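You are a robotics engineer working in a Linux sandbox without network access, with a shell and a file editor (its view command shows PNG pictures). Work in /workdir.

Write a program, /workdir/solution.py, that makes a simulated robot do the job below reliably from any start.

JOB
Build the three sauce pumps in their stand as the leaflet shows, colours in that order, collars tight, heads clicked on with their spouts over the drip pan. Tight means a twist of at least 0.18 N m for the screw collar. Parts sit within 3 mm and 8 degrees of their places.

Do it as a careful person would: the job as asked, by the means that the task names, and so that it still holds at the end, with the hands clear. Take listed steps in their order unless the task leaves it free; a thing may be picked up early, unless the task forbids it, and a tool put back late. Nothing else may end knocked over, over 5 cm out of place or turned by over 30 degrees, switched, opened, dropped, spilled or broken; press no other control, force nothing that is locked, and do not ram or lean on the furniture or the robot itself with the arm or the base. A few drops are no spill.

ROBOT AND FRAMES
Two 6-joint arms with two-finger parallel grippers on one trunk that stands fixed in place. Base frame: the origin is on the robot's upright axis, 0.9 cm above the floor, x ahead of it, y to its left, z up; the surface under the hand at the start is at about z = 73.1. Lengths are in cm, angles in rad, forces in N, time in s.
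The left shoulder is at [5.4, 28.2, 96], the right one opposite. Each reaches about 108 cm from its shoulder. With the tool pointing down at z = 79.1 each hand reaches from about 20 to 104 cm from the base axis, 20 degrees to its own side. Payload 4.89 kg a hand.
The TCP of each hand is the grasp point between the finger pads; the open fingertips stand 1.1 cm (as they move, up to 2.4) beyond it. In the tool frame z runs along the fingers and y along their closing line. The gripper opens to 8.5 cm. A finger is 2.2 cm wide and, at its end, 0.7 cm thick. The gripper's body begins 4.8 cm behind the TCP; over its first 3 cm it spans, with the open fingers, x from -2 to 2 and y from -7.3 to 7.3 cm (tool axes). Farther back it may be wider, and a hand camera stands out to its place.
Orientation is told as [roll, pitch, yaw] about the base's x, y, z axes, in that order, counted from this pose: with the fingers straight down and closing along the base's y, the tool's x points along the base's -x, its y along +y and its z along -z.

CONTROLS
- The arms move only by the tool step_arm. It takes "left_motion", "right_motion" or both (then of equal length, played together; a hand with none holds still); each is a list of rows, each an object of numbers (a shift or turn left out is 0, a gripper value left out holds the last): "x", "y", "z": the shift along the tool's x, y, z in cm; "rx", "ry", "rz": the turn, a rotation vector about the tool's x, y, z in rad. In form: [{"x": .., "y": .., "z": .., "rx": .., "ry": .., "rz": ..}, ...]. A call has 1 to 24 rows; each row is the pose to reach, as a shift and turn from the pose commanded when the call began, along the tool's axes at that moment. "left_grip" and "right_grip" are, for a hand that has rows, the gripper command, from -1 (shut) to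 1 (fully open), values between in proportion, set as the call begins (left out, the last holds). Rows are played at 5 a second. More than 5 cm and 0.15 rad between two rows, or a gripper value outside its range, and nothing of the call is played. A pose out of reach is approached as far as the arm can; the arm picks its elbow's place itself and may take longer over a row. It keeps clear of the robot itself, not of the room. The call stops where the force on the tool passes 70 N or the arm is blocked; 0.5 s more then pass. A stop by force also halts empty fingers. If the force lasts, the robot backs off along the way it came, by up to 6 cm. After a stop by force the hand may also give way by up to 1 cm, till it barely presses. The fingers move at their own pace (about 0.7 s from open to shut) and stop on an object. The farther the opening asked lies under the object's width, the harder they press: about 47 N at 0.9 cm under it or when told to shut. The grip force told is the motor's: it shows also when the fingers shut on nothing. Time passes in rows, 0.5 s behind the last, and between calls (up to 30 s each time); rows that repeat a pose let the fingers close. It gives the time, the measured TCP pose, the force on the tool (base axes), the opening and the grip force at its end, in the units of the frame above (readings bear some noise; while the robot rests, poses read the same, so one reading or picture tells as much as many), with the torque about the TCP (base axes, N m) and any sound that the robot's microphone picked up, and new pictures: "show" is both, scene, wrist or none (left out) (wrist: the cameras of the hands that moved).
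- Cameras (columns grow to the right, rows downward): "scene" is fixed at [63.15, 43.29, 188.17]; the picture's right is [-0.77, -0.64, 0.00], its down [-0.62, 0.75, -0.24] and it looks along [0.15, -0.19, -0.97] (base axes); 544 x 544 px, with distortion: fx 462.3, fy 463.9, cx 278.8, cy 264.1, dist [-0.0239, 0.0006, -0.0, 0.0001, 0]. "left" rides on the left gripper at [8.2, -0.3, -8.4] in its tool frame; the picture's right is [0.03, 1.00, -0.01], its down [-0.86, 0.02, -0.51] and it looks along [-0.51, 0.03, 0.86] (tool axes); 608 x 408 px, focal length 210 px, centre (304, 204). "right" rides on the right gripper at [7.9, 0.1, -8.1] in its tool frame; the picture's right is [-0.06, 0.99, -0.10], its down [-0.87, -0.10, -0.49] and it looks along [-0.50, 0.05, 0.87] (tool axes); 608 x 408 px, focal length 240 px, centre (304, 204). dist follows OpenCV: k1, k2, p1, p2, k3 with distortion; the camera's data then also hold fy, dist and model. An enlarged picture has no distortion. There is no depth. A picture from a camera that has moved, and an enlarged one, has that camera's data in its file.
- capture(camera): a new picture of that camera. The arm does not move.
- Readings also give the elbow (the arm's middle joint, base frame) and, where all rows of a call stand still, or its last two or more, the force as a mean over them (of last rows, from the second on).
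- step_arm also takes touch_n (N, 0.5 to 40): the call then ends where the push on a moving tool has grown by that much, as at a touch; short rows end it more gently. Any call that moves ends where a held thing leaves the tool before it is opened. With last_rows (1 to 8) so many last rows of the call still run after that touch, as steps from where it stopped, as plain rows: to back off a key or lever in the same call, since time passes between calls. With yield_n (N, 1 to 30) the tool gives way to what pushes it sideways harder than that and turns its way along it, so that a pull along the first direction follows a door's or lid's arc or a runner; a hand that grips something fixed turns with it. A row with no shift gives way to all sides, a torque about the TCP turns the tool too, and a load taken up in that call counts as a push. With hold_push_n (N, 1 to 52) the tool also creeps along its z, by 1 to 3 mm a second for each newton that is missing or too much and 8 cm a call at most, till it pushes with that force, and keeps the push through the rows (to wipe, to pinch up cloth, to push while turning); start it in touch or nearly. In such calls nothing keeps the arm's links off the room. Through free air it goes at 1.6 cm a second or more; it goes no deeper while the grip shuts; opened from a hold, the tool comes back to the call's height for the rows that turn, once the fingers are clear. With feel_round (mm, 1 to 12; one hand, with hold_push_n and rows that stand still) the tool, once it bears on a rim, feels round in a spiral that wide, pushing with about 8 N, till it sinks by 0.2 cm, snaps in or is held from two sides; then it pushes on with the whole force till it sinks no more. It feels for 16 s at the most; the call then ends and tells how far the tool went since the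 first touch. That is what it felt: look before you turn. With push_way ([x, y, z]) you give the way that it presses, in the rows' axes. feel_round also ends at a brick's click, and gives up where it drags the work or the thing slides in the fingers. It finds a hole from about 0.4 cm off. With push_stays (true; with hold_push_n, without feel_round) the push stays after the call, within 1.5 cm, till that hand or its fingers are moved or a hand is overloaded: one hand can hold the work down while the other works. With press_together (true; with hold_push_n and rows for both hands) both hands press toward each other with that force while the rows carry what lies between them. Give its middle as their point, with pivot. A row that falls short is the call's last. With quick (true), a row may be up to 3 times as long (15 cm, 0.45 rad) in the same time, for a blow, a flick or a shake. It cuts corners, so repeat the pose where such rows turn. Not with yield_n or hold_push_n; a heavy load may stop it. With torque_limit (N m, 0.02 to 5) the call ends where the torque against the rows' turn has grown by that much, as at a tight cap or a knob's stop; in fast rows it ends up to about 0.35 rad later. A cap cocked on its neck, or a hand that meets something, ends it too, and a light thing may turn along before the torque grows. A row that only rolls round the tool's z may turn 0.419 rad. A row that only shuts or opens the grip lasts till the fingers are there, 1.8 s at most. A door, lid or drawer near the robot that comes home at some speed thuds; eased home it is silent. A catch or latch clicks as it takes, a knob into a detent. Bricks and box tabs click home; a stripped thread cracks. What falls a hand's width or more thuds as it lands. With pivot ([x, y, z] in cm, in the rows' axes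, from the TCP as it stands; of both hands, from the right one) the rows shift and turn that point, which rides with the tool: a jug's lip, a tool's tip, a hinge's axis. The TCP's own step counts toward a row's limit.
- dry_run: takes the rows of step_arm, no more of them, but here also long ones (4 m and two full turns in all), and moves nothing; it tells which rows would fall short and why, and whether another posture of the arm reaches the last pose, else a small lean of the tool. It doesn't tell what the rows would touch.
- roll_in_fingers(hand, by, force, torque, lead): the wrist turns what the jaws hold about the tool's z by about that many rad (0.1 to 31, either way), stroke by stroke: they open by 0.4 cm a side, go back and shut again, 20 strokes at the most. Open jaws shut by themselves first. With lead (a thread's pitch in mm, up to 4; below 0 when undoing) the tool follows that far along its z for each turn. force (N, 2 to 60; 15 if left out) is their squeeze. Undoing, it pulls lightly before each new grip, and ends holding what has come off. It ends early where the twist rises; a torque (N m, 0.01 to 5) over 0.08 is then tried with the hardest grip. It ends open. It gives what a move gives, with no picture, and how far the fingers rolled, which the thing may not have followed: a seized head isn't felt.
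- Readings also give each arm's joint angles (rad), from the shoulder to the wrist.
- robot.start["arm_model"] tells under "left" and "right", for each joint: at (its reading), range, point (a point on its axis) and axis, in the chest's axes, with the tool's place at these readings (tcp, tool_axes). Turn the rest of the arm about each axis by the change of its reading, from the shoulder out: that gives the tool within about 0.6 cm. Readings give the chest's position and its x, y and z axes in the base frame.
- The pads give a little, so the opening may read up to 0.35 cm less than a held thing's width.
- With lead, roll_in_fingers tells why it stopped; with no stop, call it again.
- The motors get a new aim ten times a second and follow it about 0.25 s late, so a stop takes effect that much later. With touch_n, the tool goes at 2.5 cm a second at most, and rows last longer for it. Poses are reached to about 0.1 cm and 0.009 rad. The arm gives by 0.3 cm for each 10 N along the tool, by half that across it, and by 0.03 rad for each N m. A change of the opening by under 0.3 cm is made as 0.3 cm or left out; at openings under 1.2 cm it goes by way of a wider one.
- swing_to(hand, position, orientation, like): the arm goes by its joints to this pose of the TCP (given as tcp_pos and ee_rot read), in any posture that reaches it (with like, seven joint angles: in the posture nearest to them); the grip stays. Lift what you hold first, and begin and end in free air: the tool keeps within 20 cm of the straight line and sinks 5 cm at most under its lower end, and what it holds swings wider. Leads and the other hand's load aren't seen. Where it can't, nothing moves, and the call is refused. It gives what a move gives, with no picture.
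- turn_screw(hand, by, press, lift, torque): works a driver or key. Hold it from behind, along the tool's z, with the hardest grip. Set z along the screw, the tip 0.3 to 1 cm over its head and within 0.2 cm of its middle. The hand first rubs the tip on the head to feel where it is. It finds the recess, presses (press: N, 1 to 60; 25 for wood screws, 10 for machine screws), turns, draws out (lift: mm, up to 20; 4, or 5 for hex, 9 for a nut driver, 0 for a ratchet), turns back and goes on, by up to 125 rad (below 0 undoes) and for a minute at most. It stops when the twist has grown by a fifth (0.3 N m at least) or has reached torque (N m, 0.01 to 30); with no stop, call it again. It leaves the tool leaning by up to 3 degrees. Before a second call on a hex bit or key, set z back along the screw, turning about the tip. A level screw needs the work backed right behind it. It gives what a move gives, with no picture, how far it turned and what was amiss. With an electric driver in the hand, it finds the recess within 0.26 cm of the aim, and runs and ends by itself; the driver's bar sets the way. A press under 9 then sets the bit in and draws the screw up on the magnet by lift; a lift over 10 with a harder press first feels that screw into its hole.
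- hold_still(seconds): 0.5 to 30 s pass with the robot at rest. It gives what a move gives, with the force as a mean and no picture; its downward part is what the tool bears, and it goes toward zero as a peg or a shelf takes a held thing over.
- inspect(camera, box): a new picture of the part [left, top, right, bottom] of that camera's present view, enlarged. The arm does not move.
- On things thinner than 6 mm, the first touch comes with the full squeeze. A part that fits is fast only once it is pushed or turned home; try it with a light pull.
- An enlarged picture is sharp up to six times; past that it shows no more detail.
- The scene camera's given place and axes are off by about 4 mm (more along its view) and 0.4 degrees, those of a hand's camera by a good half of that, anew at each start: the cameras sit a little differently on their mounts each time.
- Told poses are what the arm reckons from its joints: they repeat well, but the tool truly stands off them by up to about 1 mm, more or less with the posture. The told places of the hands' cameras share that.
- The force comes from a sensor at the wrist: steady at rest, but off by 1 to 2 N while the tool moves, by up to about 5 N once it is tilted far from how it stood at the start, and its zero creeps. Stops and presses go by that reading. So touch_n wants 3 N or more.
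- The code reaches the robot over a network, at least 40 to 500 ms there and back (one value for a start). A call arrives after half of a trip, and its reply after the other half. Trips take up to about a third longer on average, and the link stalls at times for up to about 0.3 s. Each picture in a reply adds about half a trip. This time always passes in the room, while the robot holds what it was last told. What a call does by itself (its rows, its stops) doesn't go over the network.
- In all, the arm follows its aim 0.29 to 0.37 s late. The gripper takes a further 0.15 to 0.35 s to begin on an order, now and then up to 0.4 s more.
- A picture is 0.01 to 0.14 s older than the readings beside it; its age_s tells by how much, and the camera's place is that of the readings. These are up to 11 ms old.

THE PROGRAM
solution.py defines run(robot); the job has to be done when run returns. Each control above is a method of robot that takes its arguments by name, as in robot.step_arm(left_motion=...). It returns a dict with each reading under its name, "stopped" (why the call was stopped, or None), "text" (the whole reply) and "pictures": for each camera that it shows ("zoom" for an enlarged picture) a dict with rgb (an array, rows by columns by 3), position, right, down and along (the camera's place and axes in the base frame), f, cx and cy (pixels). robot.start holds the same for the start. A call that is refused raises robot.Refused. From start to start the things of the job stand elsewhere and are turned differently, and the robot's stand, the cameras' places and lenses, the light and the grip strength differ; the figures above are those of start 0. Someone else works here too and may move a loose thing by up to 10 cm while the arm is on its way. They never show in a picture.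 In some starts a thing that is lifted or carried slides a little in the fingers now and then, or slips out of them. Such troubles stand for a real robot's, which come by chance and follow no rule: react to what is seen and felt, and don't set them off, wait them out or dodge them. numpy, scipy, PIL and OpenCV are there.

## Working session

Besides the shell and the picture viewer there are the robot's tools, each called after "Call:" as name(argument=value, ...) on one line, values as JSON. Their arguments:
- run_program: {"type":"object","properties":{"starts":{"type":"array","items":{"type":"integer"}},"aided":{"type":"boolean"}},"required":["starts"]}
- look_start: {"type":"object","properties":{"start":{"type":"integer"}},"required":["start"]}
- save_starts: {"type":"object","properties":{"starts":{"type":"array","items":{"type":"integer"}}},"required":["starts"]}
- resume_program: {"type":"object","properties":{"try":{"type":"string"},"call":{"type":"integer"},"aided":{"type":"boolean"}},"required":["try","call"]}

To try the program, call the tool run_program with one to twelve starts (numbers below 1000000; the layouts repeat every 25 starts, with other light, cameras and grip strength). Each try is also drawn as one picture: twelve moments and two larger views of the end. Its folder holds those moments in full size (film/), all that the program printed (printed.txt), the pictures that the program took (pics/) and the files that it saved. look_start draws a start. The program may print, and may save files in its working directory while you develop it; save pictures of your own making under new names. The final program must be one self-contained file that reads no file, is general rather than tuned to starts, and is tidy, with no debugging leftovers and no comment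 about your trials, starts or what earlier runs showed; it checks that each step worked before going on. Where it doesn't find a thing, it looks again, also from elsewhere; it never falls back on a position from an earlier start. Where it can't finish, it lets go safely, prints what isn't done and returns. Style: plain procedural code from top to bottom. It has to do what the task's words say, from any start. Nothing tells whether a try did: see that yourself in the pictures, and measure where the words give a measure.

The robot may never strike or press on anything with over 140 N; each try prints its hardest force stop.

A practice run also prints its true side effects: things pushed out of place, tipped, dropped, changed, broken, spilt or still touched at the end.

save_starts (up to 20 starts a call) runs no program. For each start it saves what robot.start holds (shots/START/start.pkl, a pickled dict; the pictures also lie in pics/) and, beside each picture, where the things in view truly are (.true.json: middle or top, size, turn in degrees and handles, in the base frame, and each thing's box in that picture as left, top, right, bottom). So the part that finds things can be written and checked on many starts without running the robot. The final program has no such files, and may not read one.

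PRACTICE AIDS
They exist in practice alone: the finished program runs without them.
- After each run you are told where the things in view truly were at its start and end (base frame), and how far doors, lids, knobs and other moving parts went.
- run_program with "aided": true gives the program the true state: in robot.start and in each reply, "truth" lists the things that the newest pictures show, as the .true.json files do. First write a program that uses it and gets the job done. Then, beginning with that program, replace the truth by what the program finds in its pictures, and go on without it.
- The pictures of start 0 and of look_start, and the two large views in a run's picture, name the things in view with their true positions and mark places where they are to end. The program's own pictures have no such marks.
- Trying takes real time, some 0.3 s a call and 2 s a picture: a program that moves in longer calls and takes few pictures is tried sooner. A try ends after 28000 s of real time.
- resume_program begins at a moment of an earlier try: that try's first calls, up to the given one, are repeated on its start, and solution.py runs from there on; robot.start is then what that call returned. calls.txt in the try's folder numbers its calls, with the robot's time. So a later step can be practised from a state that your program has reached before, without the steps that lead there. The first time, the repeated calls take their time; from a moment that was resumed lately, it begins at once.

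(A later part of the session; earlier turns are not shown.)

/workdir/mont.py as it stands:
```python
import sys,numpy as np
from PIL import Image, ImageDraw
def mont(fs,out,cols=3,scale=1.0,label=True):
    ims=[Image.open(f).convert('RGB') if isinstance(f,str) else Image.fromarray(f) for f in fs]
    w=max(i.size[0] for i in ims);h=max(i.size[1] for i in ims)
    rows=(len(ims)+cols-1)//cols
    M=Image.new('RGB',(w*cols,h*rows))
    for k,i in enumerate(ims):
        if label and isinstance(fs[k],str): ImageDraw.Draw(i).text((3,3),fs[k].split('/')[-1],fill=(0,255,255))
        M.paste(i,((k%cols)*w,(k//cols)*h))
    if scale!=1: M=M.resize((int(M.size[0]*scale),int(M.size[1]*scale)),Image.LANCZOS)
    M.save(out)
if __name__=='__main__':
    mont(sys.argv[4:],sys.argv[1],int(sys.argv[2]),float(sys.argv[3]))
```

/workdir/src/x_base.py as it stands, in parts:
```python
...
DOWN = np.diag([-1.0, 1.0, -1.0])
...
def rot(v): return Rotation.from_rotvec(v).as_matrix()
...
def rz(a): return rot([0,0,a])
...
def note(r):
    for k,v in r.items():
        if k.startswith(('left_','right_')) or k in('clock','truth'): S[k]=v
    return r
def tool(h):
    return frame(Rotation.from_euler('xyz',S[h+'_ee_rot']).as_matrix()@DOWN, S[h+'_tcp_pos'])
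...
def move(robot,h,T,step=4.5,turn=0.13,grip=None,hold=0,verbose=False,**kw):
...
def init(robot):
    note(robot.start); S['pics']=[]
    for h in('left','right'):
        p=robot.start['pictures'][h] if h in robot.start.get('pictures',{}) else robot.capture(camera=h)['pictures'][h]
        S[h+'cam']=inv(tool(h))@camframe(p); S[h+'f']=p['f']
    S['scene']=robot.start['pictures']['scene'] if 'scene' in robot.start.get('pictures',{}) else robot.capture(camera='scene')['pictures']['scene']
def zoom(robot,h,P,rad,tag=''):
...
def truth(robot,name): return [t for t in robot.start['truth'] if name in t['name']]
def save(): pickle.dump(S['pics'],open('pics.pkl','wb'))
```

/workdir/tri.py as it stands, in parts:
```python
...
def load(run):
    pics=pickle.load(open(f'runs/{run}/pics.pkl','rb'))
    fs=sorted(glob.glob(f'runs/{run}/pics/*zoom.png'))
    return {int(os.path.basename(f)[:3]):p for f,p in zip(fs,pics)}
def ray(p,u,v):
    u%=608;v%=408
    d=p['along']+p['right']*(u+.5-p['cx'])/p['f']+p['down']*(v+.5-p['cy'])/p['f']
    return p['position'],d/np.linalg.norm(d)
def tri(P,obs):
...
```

```bash
cd /workdir; cat > src/10_frames.py <<'EOF'


# ----------------------------------------------------------------------------
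# Frames
# ----------------------------------------------------------------------------

def turned(vector):
    """The rotation matrix of a rotation vector."""
    return cv2.Rodrigues(np.asarray(vector, float).reshape(3, 1))[0]


def turn_of(pose):
    """The rotation vector of a pose or a rotation matrix."""
    return Rotation.from_matrix(pose[:3, :3]).as_rotvec()


def frame(axes, place):
    pose = np.eye(4)
    pose[:3, :3], pose[:3, 3] = axes, place
    return pose


def shift(x=0.0, y=0.0, z=0.0):
    return frame(np.eye(3), (x, y, z))


def spin(x=0.0, y=0.0, z=0.0):
    return frame(turned((x, y, z)), (0, 0, 0))


def inverse(pose):
    return frame(pose[:3, :3].T, -pose[:3, :3].T @ pose[:3, 3])


def apply(pose, points):
    return np.asarray(points, float) @ pose[:3, :3].T + pose[:3, 3]


def yaw_of(pose):
    return math.atan2(pose[1, 0], pose[0, 0])


def length(vector):
    return float(np.linalg.norm(vector))


def unit(vectors):
    return vectors / (np.linalg.norm(vectors, axis=-1, keepdims=True) + 1e-12)


def wrapped(angle):
    return (angle + math.pi) % math.tau - math.pi
EOF
cat > src/20_solids.py <<'EOF'


# ----------------------------------------------------------------------------
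# Shapes: convex solids, with points along their edges
# ----------------------------------------------------------------------------

def box(x0, x1, y0, y1, z0, z1):
    return [(x, y, z) for x in (x0, x1) for y in (y0, y1) for z in (z0, z1)]


def ring(radius, z, x=0.0, y=0.0, sides=32):
    angles = np.arange(sides + 1) * math.tau / sides
    return [(x + radius * math.cos(a), y + radius * math.sin(a), z) for a in angles]


def lathe(*profile):
    """The corners of a round solid with this profile of (radius, z)."""
    return [point for radius, z in profile for point in ring(radius, z)]


def rounded(half_x, half_y, radius, *profile):
    """The corners of a box with rounded sides and this profile of (inset, z)."""
    return [(sx * (half_x - radius + (radius - inset) * math.cos(a)),
             sy * (half_y - radius + (radius - inset) * math.sin(a)), z)
            for inset, z in profile for sx in (-1, 1) for sy in (-1, 1)
            for a in np.linspace(0, math.pi / 2, 5)]


def rod(start, end, radius):
    """The corners of a round bar that lies in the plane x = 0."""
    across = np.cross(unit(np.subtract(end, start)), (1.0, 0.0, 0.0))
    return [np.add(tip, (x, 0, 0)) + y * across
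            for tip in (start, end) for x, y, _ in ring(radius, 0, sides=16)]


def planes_of(corners):
    return np.unique(ConvexHull(corners).equations.round(6), axis=0)


def depth_outside(planes, points):
    """How far points lie outside a convex solid at least; negative inside."""
    return (points @ planes[:, :3].T + planes[:, 3]).max(axis=1)


def make_shape(solids, marks=(), spacing=0.25):
    """Sample the edges of solids, and lines (points, face normal) drawn on them."""
    planes = [planes_of(corners) for corners in solids]
    edges = [(a, b, normal, normal, True, -1)
             for line, normal in marks for a, b in zip(line, line[1:])]
    for owner, corners in enumerate(solids):
        hull = ConvexHull(corners)
        for face, neighbours in enumerate(hull.neighbors):
            for corner, other in enumerate(neighbours):
                one, two = hull.equations[face, :3], hull.equations[other, :3]
                if other > face and one @ two < 0.99999:
                    a, b = hull.points[np.delete(hull.simplices[face], corner)]
                    edges.append((a, b, one, two, one @ two < 0.7, owner))
    rows = []
    for a, b, one, two, sharp, owner in edges:
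        way = np.subtract(b, a)
        count = max(1, round(length(way) / spacing))
        rows += [(*(a + way * (k + 0.5) / count), *unit(way), *one, *two,
                  sharp, length(way) / count, owner) for k in range(count)]
    rows = np.array(rows)
    for owner, solid in enumerate(planes):
        buried = depth_outside(solid, rows[:, :3]) < 0.004
        rows = rows[~buried | (rows[:, 14] == owner) | (rows[:, 14] < 0)]
    return {"planes": planes, "corners": np.concatenate(solids),
            "at": rows[:, 0:3], "way": rows[:, 3:6], "one": rows[:, 6:9], "two": rows[:, 9:12],
            "sharp": rows[:, 12] > 0, "span": rows[:, 13]}


def crossings(solids, points, eye):
    """Which sight lines pass through a solid before their point, and which behind it."""
    before = np.zeros(len(points), bool)
    behind = np.zeros(len(points), bool)
    for planes in solids:
        here = points @ planes[:, :3].T + planes[:, 3]
        change = here - (planes[:, :3] @ eye + planes[:, 3])
        part = here / np.where(np.abs(change) < 1e-9, 1e-9, change)
        enter = np.where(change > -1e-9, part, -np.inf).max(axis=1)
        leave = np.where(change <= -1e-9, part, np.inf).min(axis=1)
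        before |= (enter < leave) & (leave > 0) & (enter < 1)
        behind |= (enter < leave) & (leave <= 0)
    return before, behind


def outline(shape, eye):
    """The edge points of a shape that are seen from eye, in the shape's own frame."""
    sight = eye - shape["at"]
    one = (shape["one"] * sight).sum(axis=1) > 0
    two = (shape["two"] * sight).sum(axis=1) > 0
    index = np.flatnonzero((one != two) | (one & shape["sharp"]))
    out = unit(shape["one"][index] + shape["two"][index])
    hidden, backed = crossings(shape["planes"], shape["at"][index] + 0.01 * out, eye)
    seen = {"at": shape["at"][index], "way": shape["way"][index], "span": shape["span"][index],
            "out": out, "rim": (one != two)[index] & ~backed}
    return {key: value[~hidden] for key, value in seen.items()}
EOF
cat > devmodels.py <<'EOF'
# parametric models for measuring
import math,numpy as np,cv2
from scipy.spatial import ConvexHull,cKDTree
from scipy.spatial.transform import Rotation
exec(open('src/10_frames.py').read()); exec(open('src/20_solids.py').read())
UP=np.array([0,0,1.])
def stand(p):
    L=12.5;H=p['H'];yf,yb=p['yf'],p['yb'];t=p['t'];w=p['w'];zc=p['zc'];z0=p['z0']
    S=[box(-L,L,-7.6,7.6,0,z0)]
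    for yo,d in((yf,1),(yb,-1)):
        S.append([(x,yo+d*a,z) for x in(-L,L) for a,z in((0,z0),(0,H),(t,H),(w,zc),(w,z0))])
    pw=p['pw'];ch=p['ch'];pi=p['pi']
    for s in(-1,1):
        S.append([(s*x,y,z) for y in(yf+w,yb-w) for x,z in((pw,z0),(pw,zc),(pw+ch,H),(pi-pw-ch,H),(pi-pw,zc),(pi-pw,z0))])
        S.append([(s*x,y,z) for y in(yf+w,yb-w) for x,z in((pi+pw,z0),(pi+pw,zc),(pi+pw+ch,H),(L,H),(L,z0))])
        S.append(box(s*p['tx'],s*L,p['ty0'],p['ty1'],z0,p['tz']))
    S.append(box(-L,L,-7.6,p['ty0'],z0,p['tz']));S.append(box(-L,L,p['ty1'],p['ty2'],z0,p['tz']))
    for c in(-pi,0,pi):
        S.append(box(c-p['g0'],c+p['g0'],p['gy'],yf,z0,p['lz']))
        for s in(-1,1):
            S.append(box(c+s*p['g0'],c+s*p['g1'],p['gy'],yf,z0,p['gz']))
            S.append([(c+s*x,y,z) for x in(p['l0'],p['g1']) for y,z in((p['gy'],z0),(p['gy'],p['gz']-0.5),(p['ly']+0.05,p['gz']),(p['ly'],p['gz']),(p['ly'],z0))])
    return make_shape(S,[([(x,yf+w,H),(x,yb-w,H)],UP) for x in(-pi/2,pi/2)],0.3)
P_stand=dict(H=5.0,yf=0.1,yb=6.9,t=0.3,w=0.6,zc=4.3,z0=0.6,pw=2.8,ch=0.3,pi=8.0,tx=12.2,ty0=-7.3,ty1=-1.7,ty2=-1.4,tz=1.4,g0=3.1,g1=3.4,gy=-0.3,lz=2.6,gz=4.15,l0=2.6,ly=-0.55)
def bottle(p):
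    r=p['r'];H=p['H'];rb=p['rb']
    prof=[(rb*(1-math.sin(a))*.98,rb*(1-math.cos(a))) for a in np.linspace(0,math.pi/2,4)]+[(r*(1-math.sin(a))*.98,H-r*(1-math.cos(a))) for a in np.linspace(0,math.pi/2,5)]
    return make_shape([rounded(p['a'],p['a'],r,*prof),lathe((p['n'],H),(p['n'],p['T']-0.1),(p['n']-0.1,p['T']))],[(ring(p['i'],p['T']),UP)],0.3)
P_bottle=dict(a=2.7,r=0.6,rb=0.55,H=9.3,n=1.55,T=11.1,i=1.2)
def barrel(p):
    return make_shape([lathe((p['rt'],p['z0']),(p['rt'],p['z1'])),lathe((p['rt'],p['z1']),(p['rb'],p['z2']),(p['rb'],p['z3'])),lathe((p['rf'],p['z3']),(p['rf'],p['z4'])),lathe((p['rn'],p['z4']),(p['rn'],11.1))],[(ring(p['i'],11.1),UP)])
P_barrel=dict(z0=0.,rt=0.4,z1=5.6,rb=1.08,z2=6.9,z3=9.6,rf=1.57,z4=9.9,rn=1.05,i=0.78)
def plunger(p):
    return make_shape([lathe((0.72,0),(0.72,1.6)),lathe((p['r'],1.6),(p['r'],p['T']-p['c']),(p['rt'],p['T']))])
P_plunger=dict(r=0.58,T=7.5,c=0.15,rt=0.47)
def collar(p):
    return make_shape([lathe((p['r'],0),(p['r'],p['z1']),(p['r2'],p['z2'])),lathe((p['r2'],p['z2']),(p['r2'],p['T']-0.1),(p['r2']-0.1,p['T']))],[(ring(p['i'],p['T']),UP)])
P_collar=dict(r=2.08,z1=1.8,r2=1.42,z2=2.05,T=3.1,i=0.65)
def head(p):
    return make_shape([lathe((p['r0'],0),(p['r0'],p['z1'])),lathe((p['r0'],p['z1']),(p['r1'],p['z2']),(p['r1']*.6,2.7-.36*(2.7-p['z2'])),(0.1,2.7)),rod((0,-1,p['s0']),(0,p['y1'],p['s1']),p['rs']),rod((0,p['y1'],p['s1']),(0,p['y2'],p['s2']),p['rs2'])])
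P_head=dict(r0=1.5,z1=1.2,r1=1.6,z2=2.5,s0=1.8,y1=-6.4,s1=1.6,y2=-7.45,s2=0.6,rs=0.42,rs2=0.38)
def pan(p):
    a,b,H=p['a'],p['b'],p['H']
    return make_shape([rounded(a,b,p['r'],(p['c'],0),(0,p['c']),(0,H))],[],0.4)
P_pan=dict(a=11.95,b=2.65,H=2.0,r=0.5,c=0.2)
def plate(p): return make_shape([box(-p['a'],p['a'],-p['b'],p['b'],0,p['H'])])
P_plate=dict(a=3.,b=0.15,H=4.2)
def rack(p):
    L=p['L'];H=p['H'];z0=p['z0']
    S=[box(-L,L,p['y0'],p['y5'],0,z0),box(-L,L,p['y1'],p['y2'],z0,p['h']),box(-L,L,p['y3'],p['y4'],H-p['t'],H)]+[box(s*L,s*(L-p['w']),p['y3'],p['y4'],z0,H-p['t']) for s in(-1,1)]
    return make_shape(S,[(ring(p['r0'],p['h'],k*p['pi'],0,24),UP) for k in(-1,0,1)]+[(ring(p['r1'],H,k*p['pi'],p['yh'],24),UP) for k in(-1,0,1)],0.4)
P_rack=dict(L=8.4,H=10.4,z0=0.5,y0=-2.2,y5=7.5,y1=-1.9,y2=1.9,h=3.0,y3=3.4,y4=7.5,t=0.5,w=0.5,r0=0.82,r1=1.15,pi=5.5,yh=5.45)
def block(p):
    a=p['a'];S=[box(-a,a,-p['L'],p['L'],0,p['z0'])];g=p['g'];pi=p['pi']
    for y0,y1 in((-p['L'],-pi-g),(-pi+g,-g),(g,pi-g),(pi+g,p['L'])): S.append(box(-a,a,y0,y1,p['z0'],p['H']))
    return make_shape(S,[],0.3)
P_block=dict(a=2.2,L=5.2,z0=0.6,g=0.2,pi=3.5,H=1.9)

def cam(pic): return frame(np.stack([pic['right'],pic['down'],pic['along']],1),pic['position'])
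def prep(pic):
    if 'gx' not in pic:
        im=cv2.GaussianBlur(pic['rgb'].astype(np.float32),(0,0),1.0)
        pic['gx']=cv2.Sobel(im,cv2.CV_32F,1,0,ksize=3)/8;pic['gy']=cv2.Sobel(im,cv2.CV_32F,0,1,ksize=3)/8
def proj(pic,X): return X[:,:2]/X[:,2:]*pic['f']+[pic['cx']-.5,pic['cy']-.5]
def view(pic,shape,pose,s,corr):
    M=inverse(cam(pic)@corr)@pose
    o=outline(shape,inverse(M)[:3,3]/s)
    X=apply(M,o['at']*s);uv=proj(pic,X);t=proj(pic,X+0.01*o['way']@M[:3,:3].T)-uv
    o['len']=np.linalg.norm(t,axis=1)*100*o['span'];t=unit(t)
    o.update(X=X,uv=uv,n=np.stack([-t[:,1],t[:,0]],1));h,w=pic['rgb'].shape[:2]
    k=(uv[:,0]>4)&(uv[:,0]<w-5)&(uv[:,1]>4)&(uv[:,1]<h-5)
    return {a:b[k] for a,b in o.items()},M
def edges(pic,o,R,K=4):
    prep(pic);d=np.arange(-R,R+1.)
    m=(o['uv'][:,None]+d[None,:,None]*o['n'][:,None]).astype(np.float32)
    gx=cv2.remap(pic['gx'],m,None,cv2.INTER_LINEAR);gy=cv2.remap(pic['gy'],m,None,cv2.INTER_LINEAR)
    nx,ny=o['n'][:,0,None,None],o['n'][:,1,None,None]
    g=np.linalg.norm(gx*nx+gy*ny,axis=2);gt=np.linalg.norm(gy*nx-gx*ny,axis=2)
    a,b,c=g[:,:-2],g[:,1:-1],g[:,2:]
    pk=(b>a)&(b>=c)&(b>2*gt[:,1:-1])
    pos=d[1:-1]+np.where(pk,0.5*(a-c)/np.minimum(a-2*b+c,-1e-6),0)
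    return pos,np.where(pk,b*b/(b*b+36),0)
def fitmodel(pics,build,p,pose,s,corr,free,sig_pose,sig_s,sig_cam,sigs=(0.25,0.15,0.08,0.05,0.03,0.02,0.02),rim_only=False,sp=0.3):
    p=dict(p)
    for sg in sigs:
        shape=build(p);alts=[]
        for k in free:
            q=dict(p);q[k]+=0.01;a=build(q);alts.append((a,cKDTree(np.c_[a['at'],np.abs(a['way'])*.3,unit(a['one']+a['two'])*.3])))
        Js=[];Ds=[];Ws=[];Ls=[]
        for pic in pics:
            o,M=view(pic,shape,pose,s,corr)
            if rim_only: o={a:b[o['rim']] for a,b in o.items()}
            if len(o['X'])<3: continue
            px=o['X'][:,2]/pic['f']
            pos,st=edges(pic,o,40)
            X=o['X'];n=o['n'];a=np.c_[n,-(n*X[:,:2]).sum(1)/X[:,2]];ao=a@M[:3,:3];P=o['at']*s
            cols=[]
            for al,tr in alts:
                i=tr.query(np.c_[o['at'],np.abs(o['way'])*.3,o['out']*.3])[1];dd=al['at'][i]-o['at'];dd-=(dd*o['way']).sum(1,keepdims=True)*o['way']
                dd[np.linalg.norm(dd,axis=1)>0.03]=0
                cols.append((ao*dd).sum(1)*100*s)
            Js.append(np.column_stack([ao,np.cross(P,ao),(ao*P).sum(1),-a,-np.cross(X,a)]+cols));Ds.append(pos*px[:,None]);Ws.append(st);Ls.append(np.minimum(o['len'],10)/10)
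        J,D,W,Ln=map(np.concatenate,(Js,Ds,Ws,Ls))
        pr=1/(np.r_[sig_pose,sig_s,sig_cam,[sp]*len(free)]+1e-7)**2;x=np.zeros(J.shape[1])
        for it in range(8):
            r=D-(J@x)[:,None];w=W*np.exp(-.5*(r/sg)**2);w/=w.sum(1,keepdims=True)+0.1
            ws=w.sum(1)*Ln;t=(w*D).sum(1)*Ln
            A=(J*ws[:,None]).T@J/(3*sg)**2+np.diag(pr);x=np.linalg.solve(A,J.T@t/(3*sg)**2)
        pose=pose@frame(turned(x[3:6]),x[:3]);s*=1+x[6];corr=corr@frame(turned(x[10:13]),x[7:10])
        for k,v in zip(free,x[13:]):p[k]+=v
    print('inl',round(ws.sum()/Ln.sum(),2),'rms',round(float(np.sqrt((w*r*r).sum()/w.sum())),4),'pos',pose[:3,3].round(3),'rot',np.degrees(turn_of(pose)).round(2),'s',round(s,4),'corr',corr[:3,3].round(3),turn_of(corr).round(4))
    if free: print({k:round(float(v),3) for k,v in p.items()})
    return p,pose,s,corr
def draw(pic,shape,pose,s,corr):
    im=pic['rgb'].copy();o,_=view(pic,shape,pose,s,corr)
    for (u,v),r in zip(o['uv'],o['rim']): cv2.circle(im,(int(round(u*16)),int(round(v*16))),12,(0,255,0) if r else (0,128,255),-1,cv2.LINE_AA,4)
    return im
EOF
cat > m1.py <<'EOF'
from devmodels import *
from tri import load
from mont import mont
import pickle
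P=list(load('005_start4').values())
pose=shift(84.6,22.1,73.6)@spin(z=-math.pi/2);I=np.eye(4)
sp=[1,1,1,.02,.02,.1];sc=[.3]*3+[.01]*3
p,pose,s,corr=fitmodel(P[::3],stand,P_stand,pose,.945,I,[],sp,.03,sc)
p,pose,s,corr=fitmodel(P,stand,P_stand,pose,s,corr,list(P_stand),sp,.03,sc,sigs=(.06,.04,.03,.02,.015))
sh=stand(p);mont([draw(q,sh,pose,s,corr) for q in [P[i] for i in(0,1,2,4,7,8,13,14,22)]],'tmp/a.png')
pickle.dump((p,pose,s,corr),open('tmp/standfit.pkl','wb'))
Q=[q for q in load('003_start4').values() if q['tag']=='stand']
fitmodel(Q,stand,p,shift(83.1,28.3,73.6)@spin(z=math.radians(105)),.945,I,[],sp,.03,sc)
for q in P[::3]: fitmodel([q],stand,p,pose,s,corr,[],[1,1,1,0,0,.1],0,[0]*6,sigs=(.04,.02))
EOF
time python3 m1.py
```

```text
inl 0.48 rms 0.0234 pos [84.618 22.08  73.676] rot [ -0.67   0.67 -90.33] s 0.9381 corr [ 0.069 -0.041  0.186] [-0.0036  0.0025  0.0023]
inl 0.6 rms 0.0155 pos [84.597 22.074 73.864] rot [-4.000e-02 -4.000e-02 -9.017e+01] s 0.922 corr [ 0.074 -0.043  0.626] [-0.0037  0.0033 -0.0005]
{'H': 4.746, 'yf': 0.177, 'yb': 7.009, 't': 0.301, 'w': 0.599, 'zc': 4.13, 'z0': 0.424, 'pw': 2.799, 'ch': 0.319, 'pi': 8.022, 'tx': 12.153, 'ty0': -7.284, 'ty1': -1.618, 'ty2': -1.279, 'tz': 1.299, 'g0': 3.099, 'g1': 3.408, 'gy': -0.248, 'lz': 2.389, 'gz': 3.97, 'l0': 2.616, 'ly': -0.527}
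inl 0.52 rms 0.023 pos [83.078 28.278 73.832] rot [  0.17   0.28 105.5 ] s 0.9404 corr [ 0.031 -0.043  0.057] [-0.0037  0.004  -0.0024]
inl 0.6 rms 0.0178 pos [84.586 22.061 73.875] rot [-4.000e-02 -4.000e-02 -9.017e+01] s 0.922 corr [ 0.074 -0.043  0.626] [-0.0037  0.0033 -0.0005]
inl 0.46 rms 0.0258 pos [84.574 22.068 73.853] rot [-4.000e-02 -4.000e-02 -9.013e+01] s 0.922 corr [ 0.074 -0.043  0.626] [-0.0037  0.0033 -0.0005]
inl 0.64 rms 0.0186 pos [84.607 22.084 73.831] rot [-4.000e-02 -4.000e-02 -9.015e+01] s 0.922 corr [ 0.074 -0.043  0.626] [-0.0037  0.0033 -0.0005]
inl 0.48 rms 0.0226 pos [84.584 22.083 73.896] rot [-4.000e-02 -4.000e-02 -9.008e+01] s 0.922 corr [ 0.074 -0.043  0.626] [-0.0037  0.0033 -0.0005]
inl 0.66 rms 0.0177 pos [84.593 22.074 73.843] rot [-4.00e-02 -4.00e-02 -9.01e+01] s 0.922 corr [ 0.074 -0.043  0.626] [-0.0037  0.0033 -0.0005]
inl 0.64 rms 0.018 pos [84.589 22.074 73.867] rot [-4.00e-02 -4.00e-02 -9.01e+01] s 0.922 corr [ 0.074 -0.043  0.626] [-0.0037  0.0033 -0.0005]
inl 0.4 rms 0.0212 pos [84.549 22.115 73.909] rot [-4.00e-02 -4.00e-02 -9.01e+01] s 0.922 corr [ 0.074 -0.043  0.626] [-0.0037  0.0033 -0.0005]
inl 0.65 rms 0.017 pos [84.603 22.088 73.853] rot [-4.00e-02 -4.00e-02 -9.02e+01] s 0.922 corr [ 0.074 -0.043  0.626] [-0.0037  0.0033 -0.0005]
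real	0m15.897s
user	0m16.586s
sys	0m0.601s
```

View /workdir/tmp/a.png

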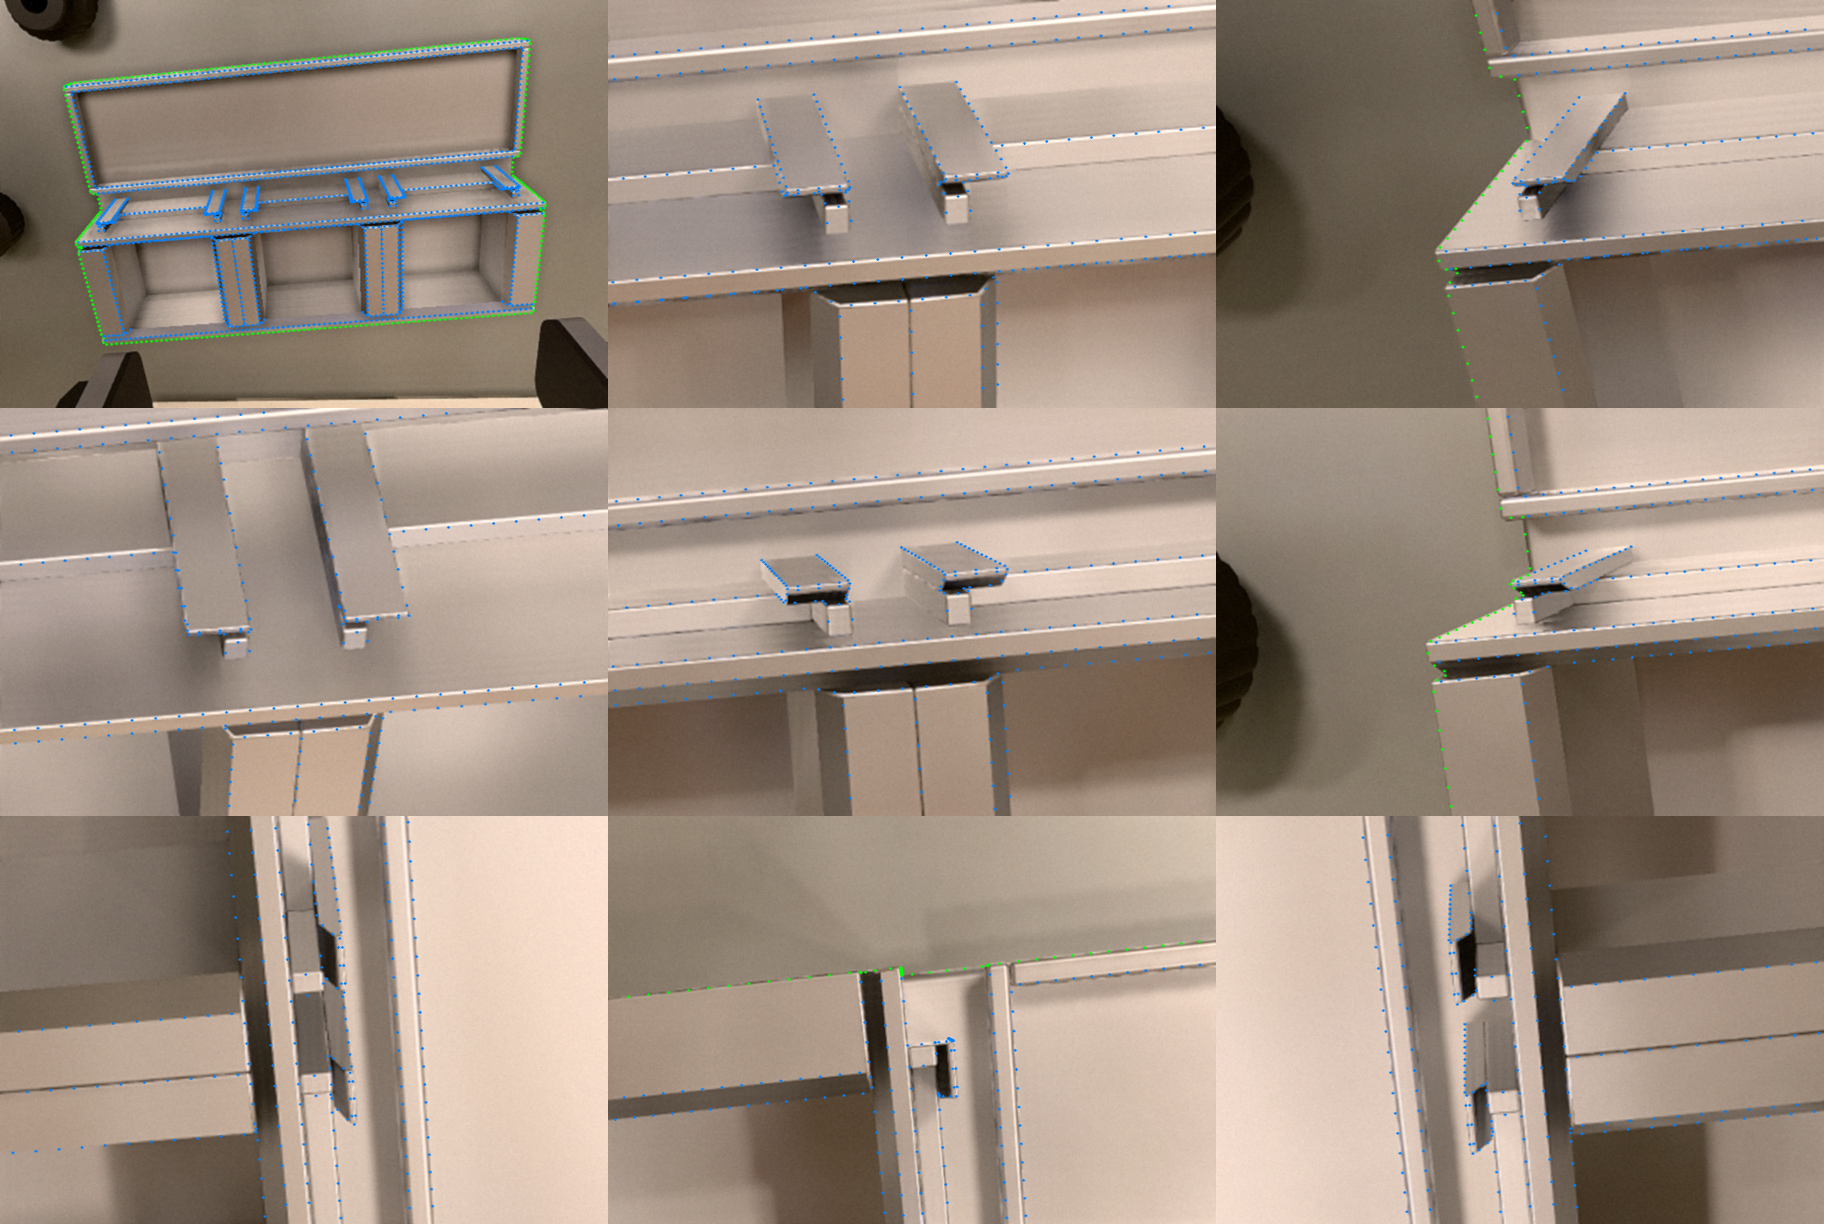

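```bash
cd /workdir; cat > src/x3.py <<'EOF'
def cap(robot,h,tag):
    z=robot.capture(camera=h)['pictures'][h]; z['tag']=tag; z['hand']=h
    if h!='scene': z['tool']=tool(h); z['w']=S[h+'_grip_width']
    S['pics'].append(z)
def run(robot):
    init(robot)
    h='left'
    st=np.array(truth(robot,'stand')[0]['centre'])
    T=tool(h); T[2,3]=108; move(robot,h,T)
    for d,yaw,tilt,off in((42,0,0,.4),(22,0,0,.3),(24,0,0.45,.3),(30,1.2,0.2,.5),(22,1.57,0,.3),(36,0,0.3,0.1),(24,-1.3,0.2,.3)):
        view(robot,h,st,d,yaw,tilt,11 if abs(math.sin(yaw))<.5 else 14,'stand',off)
        zoom(robot,h,st+[0,4,1],4,'stand_mid')
    P=np.array(truth(robot,'plunger')[1]['centre'])+[3,0,1]
    T=tool(h); T[2,3]=103; move(robot,h,T)
    for d,yaw,tilt,off in((36,0,0,.3),(28,0,0.45,.3),(28,1.2,0.2,.5),(28,-1.3,0.3,.3)):
        view(robot,h,P,d,yaw,tilt,11,'rack',off)
    move(robot,h,frame(DOWN,[58,40,104]))
    for w in(8.5,5,2,0):
        move(robot,h,tool(h),grip=w,hold=3)
        zoom(robot,h,(tool(h)@[0,0,0.5,1])[:3],4.5,'fingers')
    move(robot,h,frame(rot([0,-0.6,0])@DOWN,[80,25,106]),grip=8.5); cap(robot,h,'leaflet')
    zoom(robot,h,[112,25,86],20,'leaflet')
    move(robot,h,frame(rz(-.5)@rot([0,-0.6,0])@DOWN,[85,50,100])); zoom(robot,h,[112,25,86],20,'leaflet')
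    move(robot,h,frame(rz(-1.4)@rot([0,-0.5,0])@DOWN,[86,62,100])); cap(robot,h,'leaflet')
    move(robot,h,frame(DOWN,[60,15,100]))
    h='right'
    move(robot,h,frame(DOWN,[58,-30,104]))
    for w in(8.5,2):
        move(robot,h,tool(h),grip=w,hold=3)
        zoom(robot,h,(tool(h)@[0,0,0.5,1])[:3],4.5,'fingers')
    move(robot,h,frame(rz(1.57)@rot([0,-1.2,0])@DOWN,[60,-22,114]),grip=8.5)
    zoom(robot,h,[60,15,110],15,'grip'); cap(robot,h,'arm')
    move(robot,'left',frame(rz(-1.57)@DOWN,[60,15,100])); zoom(robot,h,[60,15,106],10,'grip')
    move(robot,'left',tool('left'),grip=2,hold=3); zoom(robot,h,[60,15,106],10,'grip')
    move(robot,'left',frame(rz(1.57)@DOWN,[60,15,100]),grip=4); zoom(robot,h,[60,15,106],10,'grip')
    h='left'
    T=frame(rz(1.2)@DOWN,[66,18,97])
    for k in range(5): move(robot,h,T)
    for k in range(2): print(note(robot.hold_still(seconds=1))['left_tcp_pos'],S['left_ee_rot'])
    for d in([.03,0,0],[0,.03,0],[0,0,-.5],[0,0,-.5],[-.1,0,0],[0,-.1,0],[0,0,-2]):
        T[:3,3]+=d; move(robot,h,T,step=.2)
    save()
EOF
cat src/x_base.py src/x3.py > solution.py
```

```text
(no output)
```

Call:
run_program(starts=[12,8,6], aided=true)

```text
start 12: the program ran to its end; ended at 117 s after 77 calls; force stops 0; side effects: none; picture: runs/006_start12/film.png
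truly, at the start (base frame, cm): pump stand middle [83.8, 16.4, 76.8], turned -111.0 degrees; pump bottle middle [78.0, 35.6, 79.8], turned 5.0 degrees; pump barrel middle [81.3, 46.3, 75.3], turned -178.0 degrees; pump plunger middle [91.4, 57.1, 78.5], turned 92.0 degrees; name plate middle [76.7, -12.9, 77.0], turned -112.0 degrees; pump bottle middle [72.7, 51.0, 79.8], turned -105.0 degrees; pump barrel middle [61.5, 50.9, 75.3], turned 151.0 degrees; pump plunger middle [89.2, 52.2, 78.5], turned 6.0 degrees; name plate middle [80.2, -13.4, 77.0], turned -113.0 degrees; pump bottle middle [87.7, 35.9, 79.8], turned -19.0 degrees; pump barrel middle [96.9, 28.8, 75.3], turned 35.0 degrees; pump plunger middle [87.0, 47.2, 78.5], turned -44.0 degrees; name plate middle [83.1, -15.5, 77.0], turned -112.0 degrees; drip pan middle [67.9, 22.8, 75.3], turned -88.0 degrees; screw collar middle [68.8, -2.7, 75.9], turned -159.0 degrees; pump head middle [103.9, -18.6, 75.7], turned 5.0 degrees
truly, at the end (base frame, cm): pump stand middle [83.8, 16.4, 76.8], turned -111.0 degrees; pump bottle middle [78.0, 35.6, 79.8], turned 5.0 degrees; pump barrel middle [81.3, 46.3, 75.3], turned -178.0 degrees; pump plunger middle [91.4, 57.1, 78.5], turned 92.0 degrees; name plate middle [76.7, -12.9, 77.0], turned -112.0 degrees; pump bottle middle [72.7, 51.0, 79.8], turned -105.0 degrees; pump barrel middle [61.5, 50.9, 75.3], turned 151.0 degrees; pump plunger middle [89.2, 52.2, 78.5], turned 6.0 degrees; name plate middle [80.2, -13.4, 77.0], turned -113.0 degrees; pump bottle middle [87.7, 35.9, 79.8], turned -19.0 degrees; pump barrel middle [96.9, 28.8, 75.3], turned 35.0 degrees; pump plunger middle [87.0, 47.2, 78.5], turned -44.0 degrees; name plate middle [83.1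, -15.5, 77.0], turned -112.0 degrees; drip pan middle [67.9, 22.8, 75.3], turned -88.0 degrees; screw collar middle [68.8, -2.7, 75.9], turned -159.0 degrees; pump head middle [103.9, -18.6, 75.7], turned 5.0 degrees
None
   extra {"left joints allow a turn about the tool's z of": [4.363, -1.571]}
move left t 99.5 pos [65.98, 17.97, 97.02] err [-0.02 -0.03  0.02] [-0.     0.007  0.001] F [-0.6, -0.1, 0.8] M [0.01, -0.1, 0.0] w 3.99 0.1 stopped None
   extra {"left joints allow a turn about the tool's z of": [4.363, -1.571]}
move left t 100.6 pos [65.98, 17.98, 96.94] err [-0.02 -0.02 -0.06] [-0.001 -0.005 -0.001] F [-0.2, -0.2, 0.9] M [0.02, -0.05, 0.0] w 3.99 0.0 stopped None
   extra {"left joints allow a turn about the tool's z of": [4.363, -1.571]}
move left t 101.8 pos [66.08, 18.03, 97.04] err [0.08 0.03 0.04] [-0.001 -0.004 -0.001] F [-0.3, -0.1, 0.7] M [0.02, -0.06, 0.01] w 3.99 0.1 stopped None
   extra {"left joints allow a turn about the tool's z of": [4.363, -1.571]}
[66.08, 18.03, 97.04] [0.001, -0.004, 1.201]
[66.08, 18.03, 97.04] [0.001, -0.004, 1.201]
move left t 106.7 pos [65.98, 18.0, 97.03] err [-0.05  0.    0.03] [ 0.     0.009 -0.001] F [-0.4, -0.1, 0.8] M [0.03, -0.09, -0.01] w 3.99 0.1 stopped None
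   extra {"left joints allow a turn about the tool's z of": [4.363, -1.571]}
move left t 108.0 pos [66.09, 18.06, 96.92] err [ 0.06  0.03 -0.08] [-0.002 -0.004 -0.001] F [-0.4, -0.3, 0.7] M [0.05, -0.06, 0.0] w 3.99 0.1 stopped None
   extra {"left joints allow a turn about the tool's z of": [4.363, -1.571]}
move left t 109.6 pos [65.95, 18.0, 96.56] err [-0.08 -0.03  0.06] [ 0.005  0.002 -0.001] F [-0.4, -0.1, 1.0] M [0.02, -0.07, 0.01] w 3.99 0.0 stopped None
   extra {"left joints allow a turn about the tool's z of": [4.363, -1.571]}
move left t 111.1 pos [66.02, 18.07, 95.94] err [-0.01  0.04 -0.06] [-0.001 -0.003 -0.001] F [-0.3, -0.2, 0.9] M [0.02, -0.05, 0.0] w 3.99 0.0 stopped None
   extra {"left joints allow a turn about the tool's z of": [4.363, -1.571]}
move left t 112.3 pos [65.95, 18.02, 96.06] err [ 0.02 -0.01  0.06] [-0.001 -0.003 -0.001] F [0.0, -0.1, 0.5] M [0.01, 0.01, -0.02] w 3.99 0.0 stopped None
   extra {"left joints allow a turn about the tool's z of": [4.363, -1.571]}
move left t 113.4 pos [65.87, 17.94, 95.96] err [-0.06  0.01 -0.04] [-0.     0.009  0.001] F [-0.2, -0.1, 0.7] M [0.03, -0.03, -0.01] w 3.99 0.1 stopped None
   extra {"left joints allow a turn about the tool's z of": [4.363, -1.571]}
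move left t 116.4 pos [66.0, 17.91, 94.01] err [ 0.07 -0.02  0.01] [-0.002 -0.003  0.001] F [-0.2, -0.3, 1.0] M [0.05, -0.04, 0.0] w 3.99 0.1 stopped None
   extra {"left joints allow a turn about the tool's z of": [4.363, -1.571]}

start 8: the program ran to its end; ended at 125 s after 77 calls; force stops 0; side effects: none; picture: runs/006_start8/film.png
truly, at the start (base frame, cm): pump stand middle [87.9, 16.5, 76.9], turned -94.0 degrees; pump bottle middle [66.4, 42.3, 79.7], turned -100.0 degrees; pump barrel middle [75.4, 40.1, 75.5], turned -12.0 degrees; pump plunger middle [90.2, 50.6, 78.5], turned 141.0 degrees; name plate middle [91.7, -18.5, 77.1], turned -104.0 degrees; pump bottle middle [69.8, 53.5, 79.7], turned -109.0 degrees; pump barrel middle [84.0, 56.1, 75.5], turned -119.0 degrees; pump plunger middle [87.5, 46.2, 78.5], turned -161.0 degrees; name plate middle [95.0, -18.8, 77.1], turned -104.0 degrees; pump bottle middle [64.2, -4.9, 79.7], turned -87.0 degrees; pump barrel middle [61.9, 49.4, 75.5], turned 101.0 degrees; pump plunger middle [84.8, 41.9, 78.5], turned -130.0 degrees; name plate middle [88.7, -17.2, 77.1], turned -104.0 degrees; drip pan middle [69.1, 15.5, 75.5], turned -65.0 degrees; screw collar middle [77.9, -7.9, 76.0], turned 133.0 degrees; pump head middle [81.9, -3.1, 75.8], turned 82.0 degrees
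truly, at the end (base frame, cm): pump stand middle [87.9, 16.5, 76.9], turned -94.0 degrees; pump bottle middle [66.4, 42.3, 79.7], turned -100.0 degrees; pump barrel middle [75.4, 40.1, 75.5], turned -12.0 degrees; pump plunger middle [90.2, 50.6, 78.5], turned 141.0 degrees; name plate middle [91.7, -18.5, 77.1], turned -104.0 degrees; pump bottle middle [69.8, 53.5, 79.7], turned -109.0 degrees; pump barrel middle [84.0, 56.1, 75.5], turned -119.0 degrees; pump plunger middle [87.5, 46.2, 78.5], turned -161.0 degrees; name plate middle [95.0, -18.8, 77.1], turned -104.0 degrees; pump bottle middle [64.2, -4.9, 79.7], turned -87.0 degrees; pump barrel middle [61.9, 49.4, 75.5], turned 101.0 degrees; pump plunger middle [84.8, 41.9, 78.5], turned -130.0 degrees; name plate middle [88.7, -17.2, 77.1], turned -104.0 degrees; drip pan middle [69.1, 15.5, 75.5], turned -65.0 degrees; screw collar middle [77.9, -7.9, 76.0], turned 133.0 degrees; pump head middle [81.9, -3.1, 75.8], turned 82.0 degrees
 w 4.05 0.0 stopped None
   extra {"left joints allow a turn about the tool's z of": [4.363, -1.571]}
move left t 106.7 pos [65.96, 17.96, 96.97] err [-0.04 -0.04 -0.03] [-0.002 -0.007  0.003] F [0.7, -0.5, 0.6] M [0.06, 0.1, 0.02] w 4.05 0.0 stopped None
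   extra {"left joints allow a turn about the tool's z of": [4.363, -1.571]}
move left t 108.0 pos [65.99, 18.04, 97.07] err [-0.01  0.04  0.07] [-0.004  0.003 -0.006] F [0.2, -0.1, 0.5] M [0.02, 0.02, 0.02] w 4.05 0.1 stopped None
   extra {"left joints allow a turn about the tool's z of": [4.363, -1.571]}
move left t 109.3 pos [66.06, 17.96, 96.99] err [ 0.06 -0.04 -0.01] [0.005 0.003 0.003] F [0.1, -0.2, 0.2] M [0.02, 0.02, 0.0] w 4.05 0.0 stopped None
   extra {"left joints allow a turn about the tool's z of": [4.363, -1.571]}
[66.05, 17.96, 96.99] [-0.005, 0.003, 1.197]
[66.05, 17.96, 96.99] [-0.005, 0.003, 1.197]
move left t 114.5 pos [66.06, 17.96, 96.98] err [ 0.03 -0.04 -0.02] [-0.001 -0.005  0.003] F [0.2, -0.3, 0.3] M [0.05, 0.03, -0.01] w 4.05 0.0 stopped None
   extra {"left joints allow a turn about the tool's z of": [4.363, -1.571]}
move left t 115.9 pos [66.0, 18.07, 97.01] err [-0.03  0.04  0.01] [-0.003  0.004 -0.006] F [-0.2, -0.5, 0.3] M [0.08, -0.02, -0.01] w 4.05 0.0 stopped None
   extra {"left joints allow a turn about the tool's z of": [4.363, -1.571]}
move left t 117.6 pos [66.07, 18.05, 96.51] err [0.04 0.02 0.01] [ 0.004 -0.003  0.001] F [0.4, -1.2, 0.6] M [0.14, 0.05, 0.01] w 4.05 0.1 stopped None
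   extra {"left joints allow a turn about the tool's z of": [4.363, -1.571]}
move left t 119.2 pos [65.95, 17.99, 96.0] err [-0.08 -0.04  0.  ] [ 0.004 -0.003 -0.001] F [0.1, -0.1, 0.3] M [0.02, 0.01, 0.01] w 4.05 0.2 stopped None
   extra {"left joints allow a turn about the tool's z of": [4.363, -1.571]}
move left t 120.5 pos [65.97, 18.01, 95.99] err [ 0.04 -0.02 -0.01] [-0.007  0.005 -0.001] F [0.0, 0.2, 0.1] M [-0.02, -0.01, 0.01] w 4.05 0.1 stopped None
   extra {"left joints allow a turn about the tool's z of": [4.363, -1.571]}
move left t 121.8 pos [65.96, 18.01, 96.0] err [0.03 0.08 0.  ] [ 0.003 -0.002 -0.001] F [0.3, -0.7, 0.2] M [0.1, 0.03, 0.01] w 4.05 0.0 stopped None
   extra {"left joints allow a turn about the tool's z of": [4.363, -1.571]}
move left t 125.0 pos [65.93, 17.93, 93.99] err [ 0.    0.   -0.01] [ 0.003 -0.002 -0.001] F [0.1, -0.5, 0.7] M [0.08, 0.0, 0.0] w 4.05 0.0 stopped None
   extra {"left joints allow a turn about the tool's z of": [4.363, -1.571]}

start 6: the program ran to its end; ended at 93 s after 77 calls; force stops 0; side effects: none; picture: runs/006_start6/film.png
truly, at the start (base frame, cm): pump stand middle [83.6, 22.8, 76.5], turned 53.0 degrees; pump bottle middle [66.3, 49.9, 79.4], turned -110.0 degrees; pump barrel middle [94.9, 51.7, 75.1], turned 97.0 degrees; pump plunger middle [79.8, 58.8, 78.1], turned -89.0 degrees; name plate middle [73.9, -2.3, 76.7], turned -92.0 degrees; pump bottle middle [73.8, 70.3, 79.4], turned -174.0 degrees; pump barrel middle [85.1, 71.1, 75.1], turned 170.0 degrees; pump plunger middle [79.9, 53.5, 78.1], turned -28.0 degrees; name plate middle [77.2, -2.9, 76.7], turned -92.0 degrees; pump bottle middle [67.1, 42.1, 79.4], turned -3.0 degrees; pump barrel middle [89.9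, 40.4, 75.1], turned 93.0 degrees; pump plunger middle [80.0, 48.3, 78.1], turned 151.0 degrees; name plate middle [70.6, -2.1, 76.7], turned -92.0 degrees; drip pan middle [66.2, 13.9, 75.1], turned -95.0 degrees; screw collar middle [93.7, 3.3, 75.6], turned -59.0 degrees; pump head middle [102.7, -10.5, 75.4], turned 173.0 degrees
truly, at the end (base frame, cm): pump stand middle [83.6, 22.8, 76.5], turned 53.0 degrees; pump bottle middle [66.3, 49.9, 79.4], turned -110.0 degrees; pump barrel middle [94.9, 51.7, 75.1], turned 97.0 degrees; pump plunger middle [79.8, 58.8, 78.1], turned -89.0 degrees; name plate middle [73.9, -2.3, 76.7], turned -92.0 degrees; pump bottle middle [73.8, 70.3, 79.4], turned -174.0 degrees; pump barrel middle [85.1, 71.1, 75.1], turned 170.0 degrees; pump plunger middle [79.9, 53.5, 78.1], turned -28.0 degrees; name plate middle [77.2, -2.9, 76.7], turned -92.0 degrees; pump bottle middle [67.1, 42.1, 79.4], turned -3.0 degrees; pump barrel middle [89.9, 40.4, 75.1], turned 93.0 degrees; pump plunger middle [80.0, 48.3, 78.1], turned 151.0 degrees; name plate middle [70.6, -2.1, 76.7], turned -92.0 degrees; drip pan middle [66.2, 13.9, 75.1], turned -95.0 degrees; screw collar middle [93.7, 3.3, 75.6], turned -59.0 degrees; pump head middle [102.7, -10.5, 75.4], turned 173.0 degrees
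.04, 0.08, 0.0] w 3.99 0.1 stopped None
   extra {"left joints allow a turn about the tool's z of": [4.363, -1.571]}
move left t 79.5 pos [65.98, 18.02, 96.95] err [-0.02  0.02 -0.05] [ 0.    -0.002  0.006] F [0.4, 0.2, 0.0] M [-0.03, 0.07, 0.0] w 3.99 0.0 stopped None
   extra {"left joints allow a turn about the tool's z of": [4.363, -1.571]}
move left t 80.3 pos [65.98, 18.02, 97.05] err [-0.02  0.02  0.05] [ 0.005  0.005 -0.003] F [0.4, 0.1, 0.1] M [-0.02, 0.07, 0.0] w 3.99 0.0 stopped None
   extra {"left joints allow a turn about the tool's z of": [4.363, -1.571]}
move left t 81.2 pos [66.01, 17.95, 96.93] err [ 0.01 -0.05 -0.07] [-0.    -0.002 -0.003] F [0.3, -0.2, 0.3] M [0.01, 0.06, 0.01] w 3.99 0.1 stopped None
   extra {"left joints allow a turn about the tool's z of": [4.363, -1.571]}
[66.0, 17.95, 96.95] [-0.002, -0.002, 1.203]
[66.0, 17.95, 96.95] [-0.002, -0.002, 1.203]
move left t 85.1 pos [66.1, 18.04, 97.07] err [0.07 0.04 0.07] [-0.007  0.002  0.006] F [0.1, 0.6, 0.1] M [-0.09, 0.02, 0.01] w 3.99 0.0 stopped None
   extra {"left joints allow a turn about the tool's z of": [4.363, -1.571]}
move left t 86.0 pos [66.01, 18.07, 96.99] err [-0.02  0.04 -0.01] [ 0.002 -0.002 -0.002] F [0.5, 0.0, -0.1] M [-0.01, 0.08, 0.0] w 3.99 0.1 stopped None
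   extra {"left joints allow a turn about the tool's z of": [4.363, -1.571]}
move left t 87.2 pos [66.0, 17.94, 96.53] err [-0.03 -0.09  0.03] [-0.    -0.002 -0.002] F [0.0, -0.2, 0.0] M [0.03, 0.01, 0.0] w 3.99 0.1 stopped None
   extra {"left joints allow a turn about the tool's z of": [4.363, -1.571]}
move left t 88.5 pos [66.1, 18.09, 96.0] err [0.07 0.06 0.  ] [-0.    -0.002 -0.002] F [0.2, 0.1, 0.2] M [-0.03, 0.02, 0.0] w 3.99 0.0 stopped None
   extra {"left joints allow a turn about the tool's z of": [4.363, -1.571]}
move left t 89.3 pos [65.94, 18.06, 95.97] err [ 0.01  0.03 -0.03] [-0.007  0.002  0.006] F [0.5, 0.2, -0.5] M [-0.04, 0.07, 0.01] w 3.99 0.0 stopped None
   extra {"left joints allow a turn about the tool's z of": [4.363, -1.571]}
move left t 90.2 pos [65.93, 17.86, 95.97] err [ 0.   -0.07 -0.03] [ 0.005  0.007 -0.003] F [0.0, 0.0, -0.1] M [0.0, 0.02, 0.0] w 3.99 0.0 stopped None
   extra {"left joints allow a turn about the tool's z of": [4.363, -1.571]}
move left t 92.9 pos [65.9, 18.0, 94.02] err [-0.03  0.07  0.02] [-0.    -0.002 -0.003] F [0.3, 0.2, 0.9] M [-0.04, 0.04, 0.01] w 3.99 0.1 stopped None
   extra {"left joints allow a turn about the tool's z of": [4.363, -1.571]}
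```

```bash
cd /workdir; ls runs; tail -28 runs/006*/printed.txt | grep -v extra | cut -c1-150; python3 -c "
import pickle,glob
from mont import mont
P=pickle.load(open(glob.glob('runs/006*/pics.pkl')[0],'rb'))
mont([p['rgb'] for p in P if p['tag'] in('fingers','leaflet','grip','arm')],'tmp/a.png',3)"
```

```text
002_start1
003_start4
004_start4
005_start4
006_start12
006_start6
006_start8tail: option used in invalid context -- 2
```

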